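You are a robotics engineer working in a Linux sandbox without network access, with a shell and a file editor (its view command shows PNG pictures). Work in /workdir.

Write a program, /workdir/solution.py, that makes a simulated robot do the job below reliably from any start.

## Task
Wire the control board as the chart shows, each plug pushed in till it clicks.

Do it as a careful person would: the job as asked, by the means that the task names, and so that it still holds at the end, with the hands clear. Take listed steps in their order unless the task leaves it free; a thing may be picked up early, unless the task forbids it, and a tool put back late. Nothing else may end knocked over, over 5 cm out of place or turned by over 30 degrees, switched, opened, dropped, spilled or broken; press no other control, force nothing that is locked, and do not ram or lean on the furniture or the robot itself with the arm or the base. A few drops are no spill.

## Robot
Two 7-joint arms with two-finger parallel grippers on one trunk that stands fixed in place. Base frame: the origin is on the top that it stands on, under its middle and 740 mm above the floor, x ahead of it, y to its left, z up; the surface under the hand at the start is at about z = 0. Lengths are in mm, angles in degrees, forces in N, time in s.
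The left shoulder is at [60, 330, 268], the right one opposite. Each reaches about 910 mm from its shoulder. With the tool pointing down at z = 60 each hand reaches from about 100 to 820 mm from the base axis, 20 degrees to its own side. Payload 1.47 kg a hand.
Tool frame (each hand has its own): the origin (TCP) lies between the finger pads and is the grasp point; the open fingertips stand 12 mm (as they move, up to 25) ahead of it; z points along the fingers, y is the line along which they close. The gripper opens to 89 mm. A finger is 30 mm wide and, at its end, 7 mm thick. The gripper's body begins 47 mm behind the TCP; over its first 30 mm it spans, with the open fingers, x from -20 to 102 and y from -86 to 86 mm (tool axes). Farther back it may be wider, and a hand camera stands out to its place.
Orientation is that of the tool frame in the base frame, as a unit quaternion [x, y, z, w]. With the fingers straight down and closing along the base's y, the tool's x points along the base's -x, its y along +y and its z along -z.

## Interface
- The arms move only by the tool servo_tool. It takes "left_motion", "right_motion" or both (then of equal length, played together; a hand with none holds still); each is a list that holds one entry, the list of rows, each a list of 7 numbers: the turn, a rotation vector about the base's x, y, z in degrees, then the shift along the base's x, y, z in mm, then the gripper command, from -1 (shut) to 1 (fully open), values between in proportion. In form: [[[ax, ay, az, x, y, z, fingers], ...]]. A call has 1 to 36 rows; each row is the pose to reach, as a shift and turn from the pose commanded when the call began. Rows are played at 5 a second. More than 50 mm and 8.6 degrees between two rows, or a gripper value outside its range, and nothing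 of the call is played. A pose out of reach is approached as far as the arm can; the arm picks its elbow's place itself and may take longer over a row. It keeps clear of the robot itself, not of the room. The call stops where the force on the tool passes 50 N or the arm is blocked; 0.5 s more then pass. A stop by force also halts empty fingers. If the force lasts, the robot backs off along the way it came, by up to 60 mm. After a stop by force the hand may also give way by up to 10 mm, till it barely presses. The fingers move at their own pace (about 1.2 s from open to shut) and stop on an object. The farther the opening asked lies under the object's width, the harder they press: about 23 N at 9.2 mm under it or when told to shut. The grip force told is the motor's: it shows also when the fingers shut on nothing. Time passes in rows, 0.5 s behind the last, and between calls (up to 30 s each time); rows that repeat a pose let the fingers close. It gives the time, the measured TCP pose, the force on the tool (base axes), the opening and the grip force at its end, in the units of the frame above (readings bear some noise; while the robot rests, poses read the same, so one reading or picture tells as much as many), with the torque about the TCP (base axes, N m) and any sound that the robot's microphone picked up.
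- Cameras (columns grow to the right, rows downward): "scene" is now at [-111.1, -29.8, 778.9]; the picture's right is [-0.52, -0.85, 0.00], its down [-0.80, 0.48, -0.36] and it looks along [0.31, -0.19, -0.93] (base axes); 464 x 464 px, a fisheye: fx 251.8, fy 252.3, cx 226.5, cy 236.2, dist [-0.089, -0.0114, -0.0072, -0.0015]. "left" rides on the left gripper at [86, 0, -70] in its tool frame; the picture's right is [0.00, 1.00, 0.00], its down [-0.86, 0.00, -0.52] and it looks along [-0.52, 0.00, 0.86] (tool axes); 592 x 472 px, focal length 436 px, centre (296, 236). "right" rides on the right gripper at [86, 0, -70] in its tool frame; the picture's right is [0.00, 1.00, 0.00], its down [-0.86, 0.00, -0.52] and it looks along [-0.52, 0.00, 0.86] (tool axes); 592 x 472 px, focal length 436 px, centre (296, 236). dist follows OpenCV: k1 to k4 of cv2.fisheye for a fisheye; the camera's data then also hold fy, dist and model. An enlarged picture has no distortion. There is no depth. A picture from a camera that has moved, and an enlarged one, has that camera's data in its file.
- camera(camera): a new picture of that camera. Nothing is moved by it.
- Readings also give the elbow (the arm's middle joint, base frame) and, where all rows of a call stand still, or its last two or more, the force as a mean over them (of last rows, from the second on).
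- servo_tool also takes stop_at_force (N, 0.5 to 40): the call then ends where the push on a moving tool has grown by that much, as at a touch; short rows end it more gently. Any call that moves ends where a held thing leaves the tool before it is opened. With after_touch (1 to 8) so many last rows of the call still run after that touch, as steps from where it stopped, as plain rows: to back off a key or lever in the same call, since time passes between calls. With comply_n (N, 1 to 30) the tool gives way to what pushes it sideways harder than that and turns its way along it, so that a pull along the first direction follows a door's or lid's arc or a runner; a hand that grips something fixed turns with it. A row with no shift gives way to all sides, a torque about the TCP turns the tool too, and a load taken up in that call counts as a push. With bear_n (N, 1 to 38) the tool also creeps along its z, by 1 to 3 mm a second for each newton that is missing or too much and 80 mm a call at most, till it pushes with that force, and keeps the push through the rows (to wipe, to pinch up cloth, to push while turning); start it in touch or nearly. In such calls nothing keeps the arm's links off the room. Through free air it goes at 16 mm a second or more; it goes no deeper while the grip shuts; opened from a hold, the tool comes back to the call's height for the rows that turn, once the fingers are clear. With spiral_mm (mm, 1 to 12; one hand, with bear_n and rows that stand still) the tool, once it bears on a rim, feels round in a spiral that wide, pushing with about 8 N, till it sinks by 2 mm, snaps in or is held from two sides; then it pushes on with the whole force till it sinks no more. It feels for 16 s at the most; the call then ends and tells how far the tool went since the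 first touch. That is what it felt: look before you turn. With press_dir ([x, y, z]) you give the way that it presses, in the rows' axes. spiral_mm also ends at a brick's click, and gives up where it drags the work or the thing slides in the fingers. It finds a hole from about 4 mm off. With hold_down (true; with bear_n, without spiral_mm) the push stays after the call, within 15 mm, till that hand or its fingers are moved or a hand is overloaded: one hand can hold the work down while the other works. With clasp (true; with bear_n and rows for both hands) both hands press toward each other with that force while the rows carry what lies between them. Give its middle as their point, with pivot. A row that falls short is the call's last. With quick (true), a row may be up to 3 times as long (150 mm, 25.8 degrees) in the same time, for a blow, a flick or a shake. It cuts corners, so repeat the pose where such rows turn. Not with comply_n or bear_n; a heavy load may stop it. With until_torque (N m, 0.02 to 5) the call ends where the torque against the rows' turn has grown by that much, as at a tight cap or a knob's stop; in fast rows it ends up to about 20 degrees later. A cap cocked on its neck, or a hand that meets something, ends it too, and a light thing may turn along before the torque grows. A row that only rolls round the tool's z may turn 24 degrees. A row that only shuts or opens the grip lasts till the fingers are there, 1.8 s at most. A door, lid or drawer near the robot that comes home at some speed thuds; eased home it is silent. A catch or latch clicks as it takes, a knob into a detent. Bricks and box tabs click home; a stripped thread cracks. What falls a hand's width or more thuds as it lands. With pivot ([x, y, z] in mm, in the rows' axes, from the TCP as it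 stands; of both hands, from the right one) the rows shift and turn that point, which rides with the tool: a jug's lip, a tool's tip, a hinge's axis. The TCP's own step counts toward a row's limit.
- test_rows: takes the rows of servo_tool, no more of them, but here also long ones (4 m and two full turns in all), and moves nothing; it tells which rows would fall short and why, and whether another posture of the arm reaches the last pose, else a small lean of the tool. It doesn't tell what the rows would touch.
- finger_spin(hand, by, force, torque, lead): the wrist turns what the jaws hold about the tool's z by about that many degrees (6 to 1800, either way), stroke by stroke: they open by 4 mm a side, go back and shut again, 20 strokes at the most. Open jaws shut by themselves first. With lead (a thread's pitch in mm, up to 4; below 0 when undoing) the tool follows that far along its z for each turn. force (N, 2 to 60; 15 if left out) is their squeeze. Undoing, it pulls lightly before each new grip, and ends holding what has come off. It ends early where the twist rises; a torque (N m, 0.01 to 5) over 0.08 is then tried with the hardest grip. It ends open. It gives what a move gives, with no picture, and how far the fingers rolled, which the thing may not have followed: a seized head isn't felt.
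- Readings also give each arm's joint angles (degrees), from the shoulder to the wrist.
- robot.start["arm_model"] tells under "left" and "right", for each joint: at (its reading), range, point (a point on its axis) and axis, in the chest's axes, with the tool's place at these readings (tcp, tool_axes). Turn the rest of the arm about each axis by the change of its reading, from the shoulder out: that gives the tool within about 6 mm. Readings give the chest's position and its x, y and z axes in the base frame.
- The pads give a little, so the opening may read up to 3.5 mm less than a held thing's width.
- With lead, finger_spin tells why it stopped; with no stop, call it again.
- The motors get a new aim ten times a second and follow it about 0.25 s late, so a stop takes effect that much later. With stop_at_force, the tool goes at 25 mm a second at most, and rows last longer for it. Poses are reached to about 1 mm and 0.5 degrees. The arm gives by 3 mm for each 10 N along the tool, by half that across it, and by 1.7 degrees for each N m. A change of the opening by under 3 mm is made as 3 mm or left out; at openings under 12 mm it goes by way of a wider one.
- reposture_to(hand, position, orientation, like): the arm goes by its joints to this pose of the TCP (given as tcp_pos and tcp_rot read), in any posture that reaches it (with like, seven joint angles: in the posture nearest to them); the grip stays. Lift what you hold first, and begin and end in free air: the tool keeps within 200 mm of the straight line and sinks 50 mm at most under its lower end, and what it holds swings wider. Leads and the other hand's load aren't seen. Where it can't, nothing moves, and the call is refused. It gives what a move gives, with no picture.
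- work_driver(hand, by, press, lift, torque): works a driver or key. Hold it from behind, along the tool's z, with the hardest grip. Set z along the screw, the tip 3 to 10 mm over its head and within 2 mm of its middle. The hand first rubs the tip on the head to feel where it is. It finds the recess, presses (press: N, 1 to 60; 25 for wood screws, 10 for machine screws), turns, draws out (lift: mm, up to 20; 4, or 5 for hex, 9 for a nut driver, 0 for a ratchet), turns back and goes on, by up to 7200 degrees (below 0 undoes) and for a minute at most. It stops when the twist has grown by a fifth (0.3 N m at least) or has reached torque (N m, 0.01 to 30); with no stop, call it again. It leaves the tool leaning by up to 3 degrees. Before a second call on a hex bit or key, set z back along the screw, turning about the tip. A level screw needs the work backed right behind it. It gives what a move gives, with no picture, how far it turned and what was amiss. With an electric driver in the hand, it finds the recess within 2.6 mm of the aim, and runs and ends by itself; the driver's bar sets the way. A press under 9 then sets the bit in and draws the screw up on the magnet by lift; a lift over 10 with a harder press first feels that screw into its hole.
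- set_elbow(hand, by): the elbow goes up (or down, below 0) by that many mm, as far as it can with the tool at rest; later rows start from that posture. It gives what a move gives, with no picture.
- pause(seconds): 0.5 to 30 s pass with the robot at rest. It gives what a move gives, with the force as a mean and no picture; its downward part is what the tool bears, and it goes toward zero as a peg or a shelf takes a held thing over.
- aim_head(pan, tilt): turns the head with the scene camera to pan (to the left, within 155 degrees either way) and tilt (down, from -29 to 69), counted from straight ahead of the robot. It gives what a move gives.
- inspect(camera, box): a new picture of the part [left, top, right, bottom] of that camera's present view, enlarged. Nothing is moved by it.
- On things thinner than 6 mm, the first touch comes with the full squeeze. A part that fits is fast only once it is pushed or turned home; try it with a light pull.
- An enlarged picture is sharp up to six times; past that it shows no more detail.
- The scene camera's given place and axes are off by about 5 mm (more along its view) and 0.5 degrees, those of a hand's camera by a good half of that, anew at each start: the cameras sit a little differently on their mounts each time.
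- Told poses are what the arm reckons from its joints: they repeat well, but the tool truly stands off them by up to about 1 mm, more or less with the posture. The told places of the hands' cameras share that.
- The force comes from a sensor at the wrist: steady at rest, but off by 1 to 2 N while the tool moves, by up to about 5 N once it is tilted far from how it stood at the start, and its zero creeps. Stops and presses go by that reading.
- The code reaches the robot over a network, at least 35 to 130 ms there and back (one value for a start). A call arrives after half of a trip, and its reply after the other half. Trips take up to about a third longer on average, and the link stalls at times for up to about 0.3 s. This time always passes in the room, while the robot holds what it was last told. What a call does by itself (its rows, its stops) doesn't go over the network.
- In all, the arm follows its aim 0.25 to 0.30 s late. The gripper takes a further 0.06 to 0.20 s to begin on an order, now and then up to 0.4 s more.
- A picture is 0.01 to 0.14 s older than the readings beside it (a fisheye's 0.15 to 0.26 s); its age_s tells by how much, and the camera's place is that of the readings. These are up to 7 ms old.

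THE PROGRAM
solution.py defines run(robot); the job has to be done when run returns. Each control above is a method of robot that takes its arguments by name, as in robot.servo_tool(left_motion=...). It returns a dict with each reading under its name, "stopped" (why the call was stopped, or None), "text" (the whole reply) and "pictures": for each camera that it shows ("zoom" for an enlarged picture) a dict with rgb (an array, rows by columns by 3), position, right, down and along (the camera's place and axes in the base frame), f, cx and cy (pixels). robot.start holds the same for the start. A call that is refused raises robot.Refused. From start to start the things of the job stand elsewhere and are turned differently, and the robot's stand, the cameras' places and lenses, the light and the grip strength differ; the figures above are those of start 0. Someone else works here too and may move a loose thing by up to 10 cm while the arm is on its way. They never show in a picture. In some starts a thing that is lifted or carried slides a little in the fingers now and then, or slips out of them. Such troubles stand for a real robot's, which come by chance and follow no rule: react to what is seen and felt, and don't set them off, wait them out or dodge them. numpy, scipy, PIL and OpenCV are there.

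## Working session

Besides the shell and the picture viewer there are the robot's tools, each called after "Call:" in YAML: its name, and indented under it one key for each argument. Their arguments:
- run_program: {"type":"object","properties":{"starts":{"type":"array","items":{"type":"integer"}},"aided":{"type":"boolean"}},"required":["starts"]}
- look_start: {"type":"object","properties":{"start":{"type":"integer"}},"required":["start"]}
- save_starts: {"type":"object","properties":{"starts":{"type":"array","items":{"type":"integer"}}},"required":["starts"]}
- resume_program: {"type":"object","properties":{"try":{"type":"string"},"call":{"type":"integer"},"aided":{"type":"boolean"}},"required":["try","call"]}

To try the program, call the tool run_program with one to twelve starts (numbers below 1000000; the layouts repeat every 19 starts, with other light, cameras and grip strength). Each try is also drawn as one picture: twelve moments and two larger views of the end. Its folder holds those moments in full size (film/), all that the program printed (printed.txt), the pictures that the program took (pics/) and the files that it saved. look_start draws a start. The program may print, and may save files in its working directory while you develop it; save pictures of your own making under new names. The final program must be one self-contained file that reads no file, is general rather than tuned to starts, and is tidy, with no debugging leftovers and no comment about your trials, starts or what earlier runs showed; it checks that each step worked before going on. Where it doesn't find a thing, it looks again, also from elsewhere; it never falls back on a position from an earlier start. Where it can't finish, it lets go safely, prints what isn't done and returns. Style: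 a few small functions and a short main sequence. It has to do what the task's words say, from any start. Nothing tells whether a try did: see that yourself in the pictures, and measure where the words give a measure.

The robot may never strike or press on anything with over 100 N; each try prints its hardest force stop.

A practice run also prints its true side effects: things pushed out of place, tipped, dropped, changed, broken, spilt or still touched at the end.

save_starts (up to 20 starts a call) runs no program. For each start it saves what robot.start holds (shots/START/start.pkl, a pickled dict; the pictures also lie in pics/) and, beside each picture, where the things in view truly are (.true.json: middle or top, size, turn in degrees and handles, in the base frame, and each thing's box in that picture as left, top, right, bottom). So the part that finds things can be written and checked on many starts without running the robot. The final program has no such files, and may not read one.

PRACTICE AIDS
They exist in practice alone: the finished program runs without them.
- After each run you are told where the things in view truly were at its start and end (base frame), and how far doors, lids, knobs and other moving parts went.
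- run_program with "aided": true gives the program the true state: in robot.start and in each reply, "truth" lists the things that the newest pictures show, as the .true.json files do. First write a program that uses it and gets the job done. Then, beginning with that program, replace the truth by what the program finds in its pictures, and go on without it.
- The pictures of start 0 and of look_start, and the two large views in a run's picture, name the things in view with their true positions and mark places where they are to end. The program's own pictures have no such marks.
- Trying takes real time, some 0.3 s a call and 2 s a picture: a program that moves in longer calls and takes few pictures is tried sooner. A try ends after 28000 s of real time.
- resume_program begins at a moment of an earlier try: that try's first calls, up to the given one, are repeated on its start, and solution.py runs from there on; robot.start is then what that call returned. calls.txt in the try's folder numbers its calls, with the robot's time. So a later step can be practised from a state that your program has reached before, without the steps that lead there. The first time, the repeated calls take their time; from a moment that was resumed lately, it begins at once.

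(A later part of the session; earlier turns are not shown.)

```bash
cd /workdir; ls; ls dev; wc -l dev/*.py; cat dev/see.py
```

```text
dev
pics
runs
shots
solution.py
start0
__pycache__
act.py
act_dp.py
act_old.py
base.py
calls.py
e1.py
e2.py
ex.pkl
ex.py
firsts.py
flip.py
geo.py
h_a.png
h_b.png
h_c.png
kin.py
lay.py
ld.py
m1.png
m2.png
mont.py
off.py
plan.py
plan_dp.py
q1.py
q2.py
q3.py
rod.py
see.py
see_dp.py
see_old.py
shim.py
sum.sh
sv.py
t1.py
t2.py
t3.py
t4.py
t5.py
t6.py
v.png
v0.png
v1.py
v2.png
v2.py
v3.py
v4.py
   449 dev/act.py
   431 dev/act_dp.py
   463 dev/act_old.py
    34 dev/base.py
     7 dev/calls.py
    23 dev/e1.py
    14 dev/e2.py
    28 dev/ex.py
    10 dev/firsts.py
     9 dev/flip.py
    26 dev/geo.py
    23 dev/kin.py
    21 dev/lay.py
    16 dev/ld.py
    16 dev/mont.py
    23 dev/off.py
   240 dev/plan.py
   246 dev/plan_dp.py
    21 dev/q1.py
    20 dev/q2.py
    20 dev/q3.py
    56 dev/rod.py
   416 dev/see.py
   415 dev/see_dp.py
   363 dev/see_old.py
    27 dev/shim.py
    18 dev/sv.py
    11 dev/t1.py
    10 dev/t2.py
    26 dev/t3.py
    12 dev/t4.py
    56 dev/t5.py
    12 dev/t6.py
    13 dev/v1.py
    25 dev/v2.py
    19 dev/v3.py
    31 dev/v4.py
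  3650 total
from collections import Counter, namedtuple
from itertools import product

import cv2
import numpy as np
from scipy.ndimage import map_coordinates, uniform_filter1d
from scipy.optimize import least_squares, linear_sum_assignment
from scipy.spatial.distance import cdist
from scipy.spatial.transform import Rotation as Rot

# ---------------------------------------------------------------- the board and the leads (mm)

NAMES = ["RADIO NET", "LAMP IN", "CONTROLLER NET", "CONTROLLER LAMP", "CONTROLLER BUS",
         *[f"DRIVER {n} {port}" for n in (1, 2, 3, 4) for port in ("IN", "OUT")], "POWER HUB BUS"]
COLOURS = ["blue", "orange"] * 2 + ["yellow"] * 10
WIRES = [(0, 2), (1, 3), (4, 5), (6, 9), (7, 10), (8, 11), (12, 13)]  # the chart: sockets that a lead joins
PARTNER = {a: b for wire in WIRES for a, b in (wire, wire[::-1])}
ALONG = np.cumsum([0, 61, 49, 37, 37, 42, 36, 37, 36, 37, 36, 37, 36, 62.0])  # from the first socket
SOCKET_Z = 27.0
FRAME = (10.6, 8.6)                 # half width and height of a socket's coloured frame
HOLE = {"blue": (7.3, 5.4), "orange": (3.8, 3.8), "yellow": (5.9, 3.9)}
BODY = np.array([12.0, 7.0, 6.0])   # half sizes of a plug's body: to the tip, to its left, up
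TIP = {"blue": 12.0, "orange": 9.0, "yellow": 8.0}
BOOT = (8.0, 3.9, 2.6)              # its length, and its radius at the body and at the cable
BEVEL = 1.7
CABLE_RADIUS = 2.0
CABLE = 283.0
UNTRACED = 30.0                     # the cost of a pair of plugs with no cable seen between them
MIX = {"blue": (-1, 0, 1), "orange": (1, 0, -1), "yellow": (0, 1, -1)}


def ramp(value, low, high):
    return np.clip((value - low) / (high - low), 0, 1)


def grid(*axes):
    return np.stack(np.meshgrid(*axes, indexing="ij"), -1)


def span(half, step):
    return np.arange(-half, half + step / 2, step)


def turn(yaw, pitch=0.0, roll=0.0):
    """Rotation by yaw to the left, pitch nose up and roll, in degrees."""
    return Rot.from_euler("ZYX", [yaw, -pitch, roll], degrees=True)


def wrap(angle):
    return (angle + 180) % 360 - 180


def heading(way):
    return np.degrees(np.arctan2(way[1], way[0]))


def resampled(points, count):
    return np.stack([np.interp(np.linspace(0, 1, count), np.linspace(0, 1, len(points)), c) for c in points.T], 1)


# ---------------------------------------------------------------- pictures

class View:
    """A pinhole picture; mount is the camera's offset (mm, degrees) from its told place."""

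    def __init__(self, picture, mount=np.zeros(6)):
        self.picture = picture
        axes = np.stack([picture["right"], picture["down"], picture["along"]], 1)
        self.position = picture["position"] + axes @ mount[:3]
        self.axes = axes @ Rot.from_rotvec(mount[3:], degrees=True).as_matrix()
        self.f = picture["f"]
        self.centre = np.array([picture["cx"], picture["cy"]]) - 0.5
        self.maps = {}

    def project(self, points):
        seen = (points - self.position) @ self.axes
        return self.f * seen[..., :2] / seen[..., 2:] + self.centre

    def on_level(self, pixels, z):
        flat = (pixels - self.centre) / self.f
        rays = flat @ self.axes[:, :2].T + self.axes[:, 2]
        return self.position + rays * (z - self.position[2]) / rays[..., 2:]

    def shows(self, points):
        pixels = self.project(points)
        return np.all((pixels >= 0) & (pixels <= np.array(self.picture["rgb"].shape[1::-1]) - 1), -1)

    def map(self, name):
        if name not in self.maps:
            self.maps[name] = colour_map(self.picture["rgb"], name)
        return self.maps[name]

    def at_pixels(self, name, pixels):
        return map_coordinates(self.map(name), [pixels[..., 1], pixels[..., 0]], order=1)

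    def at(self, name, points):
        return self.at_pixels(name, self.project(points))


def table_colour(rgb):
    """The colour of the grey table: the brighter half of a picture's dull pixels."""
    pixels = rgb[::4, ::4].reshape(-1, 3).astype(np.float32)
    top = pixels.max(1)
    dull = pixels[(top - pixels.min(1) <= 0.3 * top) & (top >= np.percentile(top, 30))]
    return np.maximum(np.median(dull if len(dull) else pixels, 0), 20)


def colour_map(rgb, name):
    """Per pixel: how surely it is that colour or "dark" (0 to 1), or a colour's plain strength."""
    if name.startswith("cable "):
        return ramp(cv2.GaussianBlur(colour_map(rgb, name[6:]), (0, 0), 1.5), 0.0, 0.75)
    rgb = cv2.GaussianBlur(rgb.astype(np.float32), (0, 0), 0.7) / table_colour(rgb)
    r, g, b = np.moveaxis(rgb, -1, 0)
    top = rgb.max(-1)
    if name == "dark":
        return ramp(top, 0.65, 0.35)
    if name == "light":
        return top
    if name == "darkness":
        return -top
    if name.endswith("ness"):
        return rgb @ np.array(MIX[name[:-4]], np.float32)
    top = top + 0.05
    if name == "blue":
        return ramp((b - r) / top, 0.3, 0.55)
    if name == "orange":
        return ramp((r - g) / top, 0.28, 0.42) * ramp((g - b) / top, 0.06, 0.16)
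    return ramp((g - b) / top, 0.28, 0.52) * ramp((r - g) / top, 0.42, 0.3)


def overhead(views, step=0.8):
    """Joins views from one place into one that looks straight down; later views cover earlier."""
    x, y, z = views[0].position
    picture = dict(position=views[0].position, right=[0, -1, 0], down=[-1, 0, 0], along=[0, 0, -1],
                   f=z / step, cx=(560 - y) / step, cy=(540 - x) / step)
    size = int(540 / step), int(1060 / step)
    points = View(picture).on_level(grid(*map(np.arange, size))[..., ::-1], 0)
    rgb = np.full((*size, 3), 100, np.float32)
    for view in views:
        pixels, inside = view.project(points).astype(np.float32), view.shows(points)
        source = view.picture["rgb"] * (100 / table_colour(view.picture["rgb"]))
        rgb[inside] = cv2.remap(source.astype(np.float32), pixels, None, cv2.INTER_LINEAR)[inside]
    return View(dict(picture, rgb=rgb))


# ---------------------------------------------------------------- finding the sockets

def find_board(view):
    """The middles of all sockets, from the row of coloured frames, or None."""
    ring = np.array([[0, y, z] for y, z in ((-8.5, 0), (8.5, 0), (-5, 6.5), (5, 6.5), (-5, -6.5), (5, -6.5))])
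    rest = np.array([[0, y, z] for y, z in ((0, 0), (-14.5, 0), (14.5, 0))])
    first = grid(np.arange(330, 530, 1.5), np.arange(120, 520, 2.0), [SOCKET_Z]).reshape(-1, 3)
    score = 0
    for colour, along in zip(COLOURS, ALONG):
        middle = first[:, None] - [0, along, 0]
        score = score + view.at(colour, middle + ring).mean(1) - view.at(colour, middle + rest).mean(1)
    if score.max() < 0.25 * len(ALONG):
        return None
    return first[score.argmax()] - np.outer(ALONG, [0, 1, 0])


def find_socket(view, colour, middle, reach, half_width=13.0):
    """A socket's middle in the plane of the face, and how well its frame matches (-1 to 1)."""
    step = 0.2
    z, y = np.moveaxis(grid(span(11, step), span(half_width, step)), -1, 0)
    wide, high = HOLE[colour]
    hole = np.hypot(y, z) - wide if colour == "orange" else np.maximum(abs(y) - wide, abs(z) - high)
    frame = np.maximum(abs(y) - FRAME[0], abs(z) - FRAME[1])
    model = (ramp(frame, 0.25, -0.25) - ramp(hole, 0.25, -0.25)).astype(np.float32)
    points = middle + grid([0], span(half_width + reach, step), span(11 + reach, step))[0]
    match = cv2.matchTemplate(view.at(colour + "ness", points).astype(np.float32), model.T.copy(),
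                              cv2.TM_CCOEFF_NORMED)
    best = np.array(np.unravel_index(match.argmax(), match.shape))
    found = middle + [0, *(best * step - reach)]
    outline = found + grid([0], [-half_width, half_width], [-FRAME[1], FRAME[1]]).reshape(-1, 3)
    if best.min() == 0 or best.max() >= min(match.shape) - 1 or not view.shows(outline).all():
        return found, 0.0
    return found, float(match.max())


def find_hole(view, colour, middle, reach=4.0):
    """A socket's middle from its dark hole alone, which shows between the fingers, and the match."""
    step = 0.1
    wide, high = HOLE[colour]
    half = min(wide + 1.2, 7.4), high + 1.2
    y, z = np.moveaxis(grid(span(half[0], step), span(half[1], step)), -1, 0)
    hole = np.hypot(y, z) - wide if colour == "orange" else np.maximum(abs(y) - wide, abs(z) - high)
    points = middle + grid([0], span(half[0] + reach, step), span(half[1] + reach, step))[0]
    match = cv2.matchTemplate(view.at("light", points).astype(np.float32),
                              ramp(hole, -1.2, -0.8).astype(np.float32), cv2.TM_CCOEFF_NORMED)
    best = np.array(np.unravel_index(match.argmax(), match.shape))
    return middle + [0, *(best * step - reach)], float(match.max())


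# ---------------------------------------------------------------- finding the plugs

class Plug:
    """A plug's colour and pose: the middle of its body, then yaw, pitch and roll."""

    def __init__(self, colour, pose, score=1.0, socket=None):
        self.colour, self.pose, self.score, self.socket = colour, np.array(pose, float), score, socket
        self.middle, self.yaw = self.pose[:3], self.pose[3]
        self.axes = turn(*self.pose[3:]).as_matrix()
        self.mate, self.course, self.doubt = None, np.zeros((0, 3)), UNTRACED

    def point(self, local):
        return self.middle + np.asarray(local, float) @ self.axes.T

    def body(self):
        """Points (x, y, top, hardness) all over the plug."""
        return np.insert(self.point(np.r_[grid(span(12, 4), [-7, 0, 7], [6]).reshape(-1, 3),
                                          grid([-20, -16, 16, 20], [-3, 3], [4]).reshape(-1, 3)]), 3, 1, axis=1)

    def points(self):
        """The same with its half of the cable, which is soft but for its first stretch from a socket."""
        half = self.course[:len(self.course) // 2 + 1] + [0, 0, CABLE_RADIUS]
        return np.r_[self.body(), np.c_[half, np.where(half[:, 2] > SOCKET_Z - 1.5, 0.75, 0.25)]]

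    def __repr__(self):  # dev
        return f"{self.colour}{np.round(self.pose, 1).tolist()}/{self.score:.2f}"  # dev


def plug_score(view, colour, middles, yaw, tip=True):
    """How much level plugs at these middles show a body, a black boot and a pale tip (1 at best)."""
    def seen(name, *axes):
        return view.at(name, middles[:, None] + turn(yaw).apply(grid(*axes).reshape(-1, 3))).mean(1)
    body = seen(colour, [-10.5, -6, 0, 6, 10], [-5, 0, 5], [3])
    beside = seen(colour, [-8, 0, 8], [-12, 12], [0])
    boot = seen("dark", [-18, -16.5, -15], [-0.8, 0.8], [1.5])
    nose = [17, 18.5], [-1.5, 1.5], [2.5]
    return body - 0.4 * beside + 0.5 * (boot - 1) - 0.3 * tip * (seen(colour, *nose) + seen("dark", *nose))


def best_plug(views, colour, middles, yaws):
    middles = middles.reshape(-1, 3)
    scores = np.mean([[plug_score(view, colour, middles, yaw) for yaw in yaws] for view in views], 0)
    k, m = np.unravel_index(scores.argmax(), scores.shape)
    return Plug(colour, [*middles[m], wrap(yaws[k]), 0, 0], scores[k, m])


def find_plugs(view, colour, face, known):
    """The plugs of a colour that lie in front of the board's face, besides the known, surest first."""
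    places = grid(np.arange(40, face - 8, 2.0), span(540, 2.0), [BODY[2]]).reshape(-1, 3)
    thick = np.mean([view.at(colour, places + [x, y, 0]) for x in (-3, 0, 3) for y in (-3, 0, 3)], 0)
    places, yaws = places[thick > 0.7], np.arange(0, 360, 10)
    scores = np.array([plug_score(view, colour, places, yaw) for yaw in yaws])
    plugs, left = list(known), scores.max(0)
    for k in range(COLOURS.count(colour)):
        if k == len(plugs):
            if left.max(initial=0) < 0.35:
                break
            best = left.argmax()
            plug = best_plug([view], colour, places[best] + grid(span(1.5, 0.75), span(1.5, 0.75), [0]),
                             yaws[scores[:, best].argmax()] + span(8, 2))
            plugs.append(Plug(colour, fit_plug([view], plug, [2, 2, 0.01, 6, 0.01, 0.01]).pose, plug.score))
        beside = (places - view.on_level(view.project(plugs[k].middle), BODY[2])) @ plugs[k].axes
        left[(abs(beside[:, 0]) < 20) & (abs(beside[:, 1]) < 10.5)] = 0
    return plugs[len(known):]


def plug_at(view, sockets, k):
    """The plug that sticks in a socket, home or not, or None."""
    outs, yaws = BODY[0] + np.arange(-1, 14, 0.5), span(12, 6)
    scores = np.array([plug_score(view, COLOURS[k], sockets[k] - np.outer(outs, turn(yaw).apply([1, 0, 0])), yaw, tip=False)
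                       for yaw in yaws])
    if scores.max() < 0.6:
        return None
    yaw, out = grid(yaws, outs)[scores > scores.max() - 0.03].mean(0)
    guess = Plug(COLOURS[k], [*(sockets[k] - turn(yaw).apply([out, 0, 0])), yaw, 0, 0])
    return Plug(COLOURS[k], fit_plug([view], guess, [3, 1, 0.01, 3, 0.01, 0.01]).pose, scores.max(), k)


def hull_samples(view, plug, corners):
    """Points along the outline of a convex part, in the plug's frame, with their outward image normals."""
    pixels = view.project(plug.point(corners))
    hull = cv2.convexHull(pixels.astype(np.float32), returnPoints=False)[:, 0]
    points, normals = [], []
    for a, b in zip(hull, np.roll(hull, -1)):
        edge = pixels[b] - pixels[a]
        normal = np.array([edge[1], -edge[0]]) / (np.linalg.norm(edge) + 1e-9)
        normal *= np.sign(normal @ (pixels[a] - pixels.mean(0)))
        count = max(1, round(np.linalg.norm(corners[b] - corners[a])))
        points += [corners[a] + (k + 0.5) / count * (corners[b] - corners[a]) for k in range(count)]
        normals += [normal] * count
    return np.array(points), np.array(normals)


def ring(x, radius):
    angles = np.radians(np.arange(0, 360, 12))
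    return np.c_[np.full(len(angles), x), radius * np.cos(angles), radius * np.sin(angles)]


def outlines(view, plug, held):
    """The plug's edges as seen from behind: what fades across each, points, normals, and their offset."""
    body, body_normals = hull_samples(view, plug, grid(*[[BEVEL - h, h - BEVEL] for h in BODY]).reshape(-1, 3))
    boot, boot_normals = hull_samples(view, plug, np.r_[ring(-BODY[0], BOOT[1]), ring(-BODY[0] - BOOT[0], BOOT[2])])
    cable, cable_normals = hull_samples(view, plug, ring(-BODY[0] - BOOT[0], CABLE_RADIUS))
    ahead = np.diff(view.project(plug.point([[-20, 0, 0], [-12, 0, 0]])), axis=0)[0]
    ahead /= np.linalg.norm(ahead)
    free = np.where(body_normals @ ahead < -0.7, abs(body[:, 1]) > 4, not held or body_normals @ ahead > 0.7)
    side, near = boot_normals @ ahead > -0.5, cable_normals @ ahead > 0.4
    return [(plug.colour + "ness", body[free], body_normals[free], BEVEL),
            ("darkness", boot[side], boot_normals[side], 0.0),
            ("darkness", cable[near], -cable_normals[near], 0.0)]


def outline_edges(view, plug, reach, held):
    """The plug's edges where the picture really has them, near where its pose predicts them."""
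    found, total = [], 0
    for name, local, normals, offset in outlines(view, plug, held):
        points = plug.point(local)
        scale = view.f / ((points - view.position) @ view.axes[:, 2])[:, None]
        steps = span(reach + 0.25, 0.05)
        pixels = view.project(points)[:, None] + (normals * scale)[:, None] * (offset + steps[:, None])
        profile = view.at_pixels(name, pixels)
        drop = uniform_filter1d(profile[:, :-10] - profile[:, 10:], 5)
        best = (drop * (1 - 0.4 * ramp(abs(steps[5:-5]), 0.3, reach))).argmax(1)
        rows = np.arange(len(best))
        clear = (drop[rows, best] > 0.05) & (best > 0) & (best < drop.shape[1] - 1)
        found.append(np.c_[local, normals / scale, pixels[rows, best + 5] - normals * scale * offset][clear])
        total += len(best)
    return np.concatenate(found), total


def fit_plug(views, guess, doubt, held=False):
    """Fits a plug's pose to its edges; doubt is the guess's. The score is the share of edges that fit."""
    plug = guess
    for reach in (3.0, 2.0, 1.2, 0.7):
        edges, totals = zip(*[outline_edges(view, plug, reach, held) for view in views])

        def misses(pose):
            moved = Plug(guess.colour, pose)
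            return np.concatenate([((view.project(moved.point(edge[:, :3])) - edge[:, 5:]) * edge[:, 3:5]).sum(1)
                                   for view, edge in zip(views, edges)])

        def residuals(pose):
            miss = misses(pose) / (0.2 * reach)
            return np.r_[np.sign(miss) * np.sqrt(np.log1p(miss ** 2)), (pose - guess.pose) / doubt]
        pose = least_squares(residuals, plug.pose, x_scale=[1, 1, 1, 4, 4, 4], max_nfev=30).x
        plug = Plug(guess.colour, pose, (abs(misses(pose)) < 0.25).sum() / sum(totals))
    return plug


# ---------------------------------------------------------------- following the cables

def follow_cable(view, plug, ends, step=4.0, beam=600):
    """The cost and the course of the smoothest cable-long way from a plug to each of the ends."""
    def tail(p):
        boot, behind = view.on_level(view.project(p.point([[-20, 0, 0], [-24, 0, 0]])), 2)[:, :2]
        return boot, np.arctan2(*(behind - boot)[::-1])
    goals, goal_angles = map(np.array, zip(*map(tail, ends)))
    start, angle = tail(plug)
    ways, angles, costs = start[None, None], np.array([angle]), np.zeros(1)
    best = [(np.inf, None)] * len(ends)
    bends = np.radians([-28, -18, -10, -4.5, 0, 4.5, 10, 18, 28])
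    for n in range(1, int(1.25 * CABLE / step)):
        angles = (angles[:, None] + bends).ravel()
        parent = np.repeat(np.arange(len(ways)), len(bends))
        heading = np.stack([np.cos(angles), np.sin(angles)], 1)
        places = ways[parent, -1] + step * heading
        on = view.at("cable " + plug.colour, np.c_[places, np.full(len(places), 2)])
        costs = (costs[:, None] + 6 * bends ** 2).ravel() + 2 * (1 - on) ** 2
        order = np.argsort(costs)
        cells = np.round(np.c_[places / 1.8, angles % (2 * np.pi) / 0.18][order]).astype(int)
        keep = order[np.sort(np.unique(cells @ [1000000, 1000, 1], return_index=True)[1])[:beam]]
        ways = np.concatenate([ways[parent[keep]], places[keep, None]], 1)
        angles, costs = angles[keep], costs[keep]
        gap = np.linalg.norm(ways[:, -1, None] - goals, axis=2)
        total = (costs[:, None] + (gap / 3) ** 2 + 8 * (1 + np.cos(angles[:, None] - goal_angles))
                 + ((n * step - CABLE) / 12) ** 2)
        best = [min(old, (total[k, e], ways[k]), key=lambda item: item[0])
                for e, (old, k) in enumerate(zip(best, total.argmin(0)))]
    return best


def best_matching(costs, rest):
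    """The cheapest way to pair off the indices in rest; of an odd number, one is left over."""
    if len(rest) < 2:
        return 0.0, []
    options = [best_matching(costs, rest[1:])] if len(rest) % 2 else []
    for other in rest[1:]:
        cost, pairs = best_matching(costs, [k for k in rest[1:] if k != other])
        options.append((cost + costs[rest[0], other], pairs + [(rest[0], other)]))
    return min(options)


def draped(flat, plug, mate):
    """A cable's course with its height: it sinks from each plug to the table."""
    way = np.linspace(0, CABLE, len(flat))
    z = sum((p.middle[2] - CABLE_RADIUS) * (1 + np.cos(np.pi * ramp(length, 0, 5.5 * p.middle[2]))) / 2
            for p, length in ((plug, way), (mate, way[::-1])))
    return np.c_[flat, CABLE_RADIUS + z]


def join(plug, mate, course):
    plug.mate, plug.course, mate.mate, mate.course = mate, course, plug, course[::-1]


def paired_before(plug, mate, earlier):
    """Whether two plugs were put in as one lead, or were seen as one and have not moved since."""
    if plug.socket is not None and mate.socket is not None:
        return PARTNER[plug.socket] == mate.socket
    return any(p.mate and np.linalg.norm([p.middle - plug.middle, p.mate.middle - mate.middle]) < 5 for p in earlier)


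def pair_plugs(view, plugs, earlier):
    """Gives each plug its mate and the course of their cable from its own end."""
    ways = [follow_cable(view, plug, plugs) for plug in plugs]
    seen = np.array([[cost for cost, _ in row] for row in ways])
    costs = np.minimum(np.minimum(seen, seen.T), UNTRACED)
    known = np.array([[paired_before(plug, mate, earlier) for mate in plugs] for plug in plugs])
    for a, b in best_matching(costs - 14 * known, list(range(len(plugs))))[1]:
        flat = ways[a][b][1] if seen[a, b] < seen[b, a] else ways[b][a][1][::-1]
        sight = view.project(np.insert(flat, 2, CABLE_RADIUS, axis=1))
        join(plugs[a], plugs[b], view.on_level(sight, draped(flat, plugs[a], plugs[b])[:, 2:]))
        plugs[a].doubt = plugs[b].doubt = costs[a, b]
```

```bash
cd /workdir; cat dev/plan.py
```

```text
from see import *


def note(*a):  # dev
    print(*a)  # dev


# ---------------------------------------------------------------- how a lead slides

NODES = 23                          # of a lead's chain: two in each plug, the rest along the cable
STIFFNESS = 175.0 ** 3              # a cable's bending stiffness over its friction on the table (mm^3)
PLUG_FRICTION = 220.0               # in mm of cable


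def chain_of(plug):
    """A lead as a chain of points, from this plug's nose to its mate's."""
    ends = [[12, 0, 0], [-10, 0, 0]]
    cable = plug.course[np.linspace(0, len(plug.course) - 1, NODES - 4).round().astype(int)]
    return np.r_[plug.point(ends), cable, plug.mate.point(ends[::-1])][:, :2]


def lead_of(chain, colour, heights):
    """The plug at the start of a chain, with its cable and its mate."""
    plug, mate = (Plug(colour, [*(10 * nose + 12 * rear) / 22, z, heading(nose - rear), 0, 0])
                  for nose, rear, z in ((*chain[:2], heights[0]), (*chain[:-3:-1], heights[1])))
    join(plug, mate, draped(resampled(chain[2:-2], 72), plug, mate))
    return plug


def trail(chain, stops, friction, stiffness):
    """The shapes of a springy chain on a rough table while its start goes through stops (x, y, turn)."""
    links = np.diff(chain, axis=0)
    lengths, angles = np.linalg.norm(links, axis=1)[:, None], np.unwrap(np.arctan2(links[:, 1], links[:, 0]))
    bend = np.eye(len(links)) - np.eye(len(links), k=-1)
    spring, later = bend.T @ (stiffness[:, None] * bend), np.maximum(*np.indices(bend.shape))
    shapes, rest = [chain], angles
    for *start, turned in stops:
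        for _ in range(6):
            links = lengths * np.stack([np.cos(angles), np.sin(angles)], 1)
            slide = start + np.cumsum(links, 0) - shapes[-1][1:]
            drag = friction / (np.linalg.norm(slide, axis=1) + 0.3)
            swing = links @ [[0, 1], [-1, 0]]
            slope = (spring @ (angles - rest - np.radians(turned))
                     + (swing * np.cumsum((drag[:, None] * slide)[::-1], 0)[::-1]).sum(1))
            curve = spring + swing @ swing.T * np.cumsum(drag[::-1])[::-1][later]
            angles = angles - np.clip(np.linalg.solve(curve, slope), -0.3, 0.3)
        shapes.append(np.cumsum(np.r_[[start], lengths * np.stack([np.cos(angles), np.sin(angles)], 1)], 0))
    return np.array(shapes)


def dragged(chain, node, goal, twist, lifted, pinned):
    """A lead's shapes while a node is carried to a goal; lifted mm of cable do not touch the table."""
    link = CABLE / (NODES - 5)
    stops = np.linspace([*chain[node], 0], [*goal[:2], twist], 9)[1:]
    friction = np.full(NODES, link)
    friction[:2], friction[-2:] = PLUG_FRICTION / 2, PLUG_FRICTION * (50 if pinned else 0.5)
    friction *= ramp(link * abs(np.arange(NODES) - max(node, 2)), lifted - 30, lifted + 30)
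    stiffness = np.full(NODES, STIFFNESS / link)
    stiffness[:3] = stiffness[-3:] = 30 * STIFFNESS / link
    shapes = trail(chain[node:], stops, friction[node + 1:], stiffness[node:-1])
    if node:
        ahead = trail(chain[node::-1], stops, friction[node - 1::-1], stiffness[node:0:-1])
        shapes = np.concatenate([ahead[:, :0:-1], shapes], 1)
    return shapes


# ---------------------------------------------------------------- choosing what to do next

OPENING = 20.0
CABLE_OPENING = 12.0
BLOCKED = 10.0                      # the cost from which on a grip is not tried
REACH = 560.0

# The wires from the middle outward, inner socket first, and how far left of the middle each one's lead waits.
LANES = {(7, 10): 0, (8, 11): -112, (12, 13): -204, (9, 6): 112, (5, 4): 204, (3, 1): 296, (2, 0): 388}

Move = namedtuple("Move", "plug socket place")  # with a place, the plug is laid there and not put in
Tug = namedtuple("Tug", "grip yaw shift twist aloft")


def stretch(side, *places):
    return max(np.hypot(place[0] - 60, place[1] - 330 * side) for place in places)


def out_of_reach(*places):
    return 2 * BLOCKED * ramp(min(stretch(side, *places) for side in (1, -1)), REACH - 30, REACH + 10)


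def crowding(points, centre, yaw, opening, floor=0.0, doubt=0.0):
    """What it costs to put the fingers down round a centre, among points (x, y, top, hardness)."""
    points = points[points[:, 2] > floor]
    along, across = abs((points[:, :3] - centre) @ turn(yaw).as_matrix())[:, :2].T
    top, hardness = points[:, 2] - floor, points[:, 3]
    room = np.maximum(along - 15, across - opening / 2 - np.where((top > 14) & (hardness == 1), 12, 7))
    between = np.maximum(along - 15, across - opening / 2)
    return np.max(2 * BLOCKED * hardness * ramp(room, np.where(hardness < 1, 5, 3) + doubt, -doubt)
                  + BLOCKED * (top > 7) * ramp(between, 5 + doubt, 1 - doubt), initial=0)


def best_grip(points, plug, doubt=0.0):
    """The cost of gripping a plug, and how far behind its middle the fingers should come."""
    points = points[np.linalg.norm(points[:, :2] - plug.middle[:2], axis=1) < 60]
    if not len(points):
        return 0.0, 7
    return min((crowding(points, plug.point([-back, 0, 0]), plug.yaw, OPENING, plug.middle[2] - BODY[2], doubt)
                + 0.03 * (back - 7) ** 2, back) for back in (7, 10, 13, 15))


def overrun(shapes, points, radius):
    """How far moving nodes go on, at most, after they meet one of the points; -10 if they meet none."""
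    meets = cdist(shapes.reshape(-1, 2), points[:, :2]).min(1, initial=99) < radius
    return np.linalg.norm(shapes - shapes[-1], axis=2).ravel()[meets].max(initial=-10)


def shove(shapes, points):
    return min(1 + 0.1 * overrun(shapes, points, 7), 9)


def lane_places(job):
    """By socket, for the leads that are not begun: the plug meant for it and the y where it should wait."""
    wires = [wire for wire in LANES if job.seated.keys().isdisjoint(wire)]
    leads = [sorted((plug, plug.mate), key=lambda end: -end.middle[1]) for n, plug in enumerate(job.plugs)
             if plug.mate in job.plugs[n:] and plug.socket is None and plug.mate.socket is None]
    lanes = [job.sockets[[7, 10], 1].mean() + LANES[wire] for wire in wires]
    costs = np.reshape([((left.middle[1] + right.middle[1]) / 2 - lane) ** 2 + 1e7 * (left.colour != COLOURS[wire[0]])
                        for left, right in leads for wire, lane in zip(wires, lanes)], (len(leads), len(wires)))
    return {k: (plug, lanes[w] + aside) for n, w in zip(*linear_sum_assignment(costs)) if costs[n, w] < 1e7
            for k, plug, aside in zip(sorted(wires[w]), leads[n], (20, -20))}


def astray(job, plug, k, y):
    """Whether a plug lies too far from where it should wait for socket k; the middle and the ends have more room."""
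    left, right = (60 if k in ends else 30 if k in (7, 10) else 13 for ends in ((0, 2), (12, 13)))
    near = sum(np.linalg.norm(plug.middle - other.middle) < 27 for other in job.plugs) > 1
    return near or not (-right < plug.middle[1] - y < left and 38 < job.face - plug.middle[0] < 140 and abs(plug.yaw) < 55)


def in_the_way(job, plug, move):
    """Whether a plug of another lead lies by the plug to be taken, or where that one's loop will come to lie."""
    low, high = sorted(job.sockets[[move.socket, PARTNER[move.socket]], 1])
    return plug not in (move.plug, move.plug.mate) and (
        low - 22 < plug.middle[1] < high + 22 and job.face - plug.middle[0] < 175
        or best_grip(plug.body(), move.plug)[0] > 5)


def shifts(job, plug, k, y):
    """Ways to lay a plug on a free place in its lane, and what they cost."""
    others, yaw = job.points(but=[plug, plug.mate]), plug.yaw if job.seated else 0
    own = 2 * (best_grip(job.points(but=[plug]), plug)[0] + job.trouble_at(plug.middle))
    own -= np.sign(y - plug.middle[1]) * y / 100  # of plugs that go the same way, the foremost goes first
    for back, aside in product((60, 80, 100, 120), (-8, 0, 8)):
        place = Plug(plug.colour, [job.face - back, y + aside, BODY[2], yaw, 0, 0])
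        shapes = dragged(chain_of(plug), 0, place.point([BODY[0], 0, 0]), yaw - plug.yaw, 118, False)
        mate = lead_of(shapes[-1], plug.colour, (BODY[2], BODY[2])).mate
        landing = best_grip(np.r_[others, mate.points()], place, 4)[0]
        if landing < BLOCKED and np.linalg.norm(place.pose - plug.pose) > 12:
            yield (own + landing + shove(shapes[:, 6:], others) + 0.5 * best_grip(np.r_[others, place.body()], mate, 4)[0]
                   + out_of_reach(plug.middle, place.middle) + abs(place.middle[0] - mate.middle[0]) / 20
                   + abs(back - 80) / 40 + abs(aside) / 6), Move(plug, k, place)


def next_plug(job, waiting):
    """The second plug of a lead that is begun, else the first of the next wire; or None."""
    for k, plug in job.seated.items():
        if plug.mate and plug.mate.socket is None and PARTNER[k] not in job.seated:
            return Move(plug.mate, PARTNER[k], None)
    for wire in (wire for wire in LANES if wire[0] in waiting):
        moves = [Move(waiting[k][0], k, None) for k in wire[:1 if LANES[wire] else 2]]
        return min(moves, key=lambda move: best_grip(job.points(but=[move.plug]), move.plug)[0]
                   + abs(move.plug.middle[1] - job.sockets[move.socket, 1]) / 20)
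    return None


def next_move(job):
    """What to do next: mend a plug that is in, lay a plug into its lane, or put one in; or None."""
    for k, plug in job.seated.items():
        if not job.is_home(plug):
            return Move(plug, k, None)
        if plug.mate and plug.doubt < UNTRACED and job.seated.get(PARTNER[k]) is not (None if plug.mate.socket is None else plug.mate):
            return Move(plug, k, Plug(plug.colour, [job.face - 70, plug.middle[1], BODY[2], 0, 0, 0]))
    waiting = lane_places(job)
    move = next_plug(job, waiting)
    options = [option for k, (plug, y) in waiting.items()
               if (job.shifted[k] < 5 and in_the_way(job, plug, move)
                   or job.shifted[k] < 3 and not job.seated and astray(job, plug, k, y))
               for option in shifts(job, plug, k, y)]
    note("  options", {m.socket: round(c, 1) for c, m in sorted(options, key=lambda o: -o[0])})
    return min(options, key=lambda option: option[0], default=(0, move))[1]


def cable_grips(job, plug):
    """The best places to pinch a plug's cable, near the plug and farther on: cost, index and yaw."""
    points, course = np.r_[job.points(but=[plug]), plug.body()], plug.course
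    points[:, 3] = np.maximum(points[:, 3], 0.7)
    grips = []
    for k in range(4, min(36, len(course) - 20)):
        yaw = heading(course[k - 3] - course[k + 3])
        bend = np.linalg.norm(course[k] - (course[k - 4] + course[k + 4]) / 2)
        grips.append((crowding(points, course[k], yaw, CABLE_OPENING) + 0.08 * k + 0.7 * bend
                      + job.trouble_at(course[k]), k, yaw))
    return [min(part) for part in (grips[:5], grips[5:12], grips[12:]) if part]


def tugs(job, plug):
    """Ways to shift a plug by its cable: through the air if nothing lies across it, else along the table."""
    chain, mate, others = chain_of(plug), plug.mate, job.points(but=[plug, plug.mate])
    around = np.r_[others, mate.points()]
    fixed = np.concatenate([p.points() for p in job.plugs if p.socket is not None] + [job.points(but=job.plugs)])
    for cost, k, yaw in cable_grips(job, plug):
        grip = plug.course[k]
        node = max(3, np.linalg.norm(chain[:12] - grip[:2], axis=1).argmin())
        aloft = k < 16 and cdist(resampled(chain[:node + 1], 30), around[around[:, 3] < 1, :2]).min() > 7
        twists = {0, round(np.clip(-plug.yaw, -70, 70), -1)} if aloft else [0]
        for length, aside, twist in product((30, 55, 80, 110), span(150 if aloft else 90, 30), twists):
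            shift = turn(yaw + aside).apply([-length, 0, 0])
            if mate.socket is None or np.linalg.norm(grip + shift - plug.course[-1]) < CABLE - 4 * k - 60:
                shapes = dragged(chain, node, chain[node] + shift[:2], twist, 100 if aloft else 30, mate.socket is not None)
                risk = 0.4 * shove(shapes[:, node + 5 * aloft:], others) + 0.02 * length + out_of_reach(grip, grip + shift)
                if not aloft:
                    risk += (3 + 0.3 * overrun(shapes[1:, [node]], fixed, 15)
                             + 10 * ramp(cdist(shapes[1:, :3].reshape(-1, 2), around[around[:, 3] == 1, :2]).min(), 6, 2))
                yield cost + risk, lead_of(shapes[-1], plug.colour, (BODY[2], mate.middle[2])), Tug(grip, yaw, shift, twist, aloft)


def best_tug(job, plug, goal):
    """The tug, at a plug or at its loose mate, that best brings the plug into the open: its cost and itself."""
    others = job.points(but=[plug, plug.mate])
    options = list(tugs(job, plug))
    if plug.mate.socket is None:
        options += [(cost + 2 + job.trouble_at(plug.middle), mate.mate, tug) for cost, mate, tug in tugs(job, plug.mate)]

    def total(option):
        cost, moved, _ = option
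        crossed = (moved.middle[1] - moved.mate.middle[1]) * (goal[1] - moved.mate.middle[1]) < 0
        return (cost + best_grip(np.r_[others, moved.mate.points()], moved, 6)[0] + 8 * ramp(abs(moved.yaw), 50, 130)
                + abs(moved.middle[1] - goal[1]) / 50 + out_of_reach(moved.middle, goal) + 10 * ramp(moved.middle[0], 240, 190)
                + 5 * BLOCKED * ramp(max(moved.middle[0], moved.mate.middle[0] * (plug.mate.socket is None)) - job.face, -50, -10)
                + (3 * crossed if plug.mate.socket is not None else 0.3 * best_grip(others, moved.mate, 6)[0]))
    note("  tug", *[(round(total(o), 1), round(o[0], 1), *o[1:]) for o in sorted(options, key=total)[:1]])
    return min(((total(option), option[2]) for option in options), key=lambda rated: rated[0], default=(np.inf, None))
```

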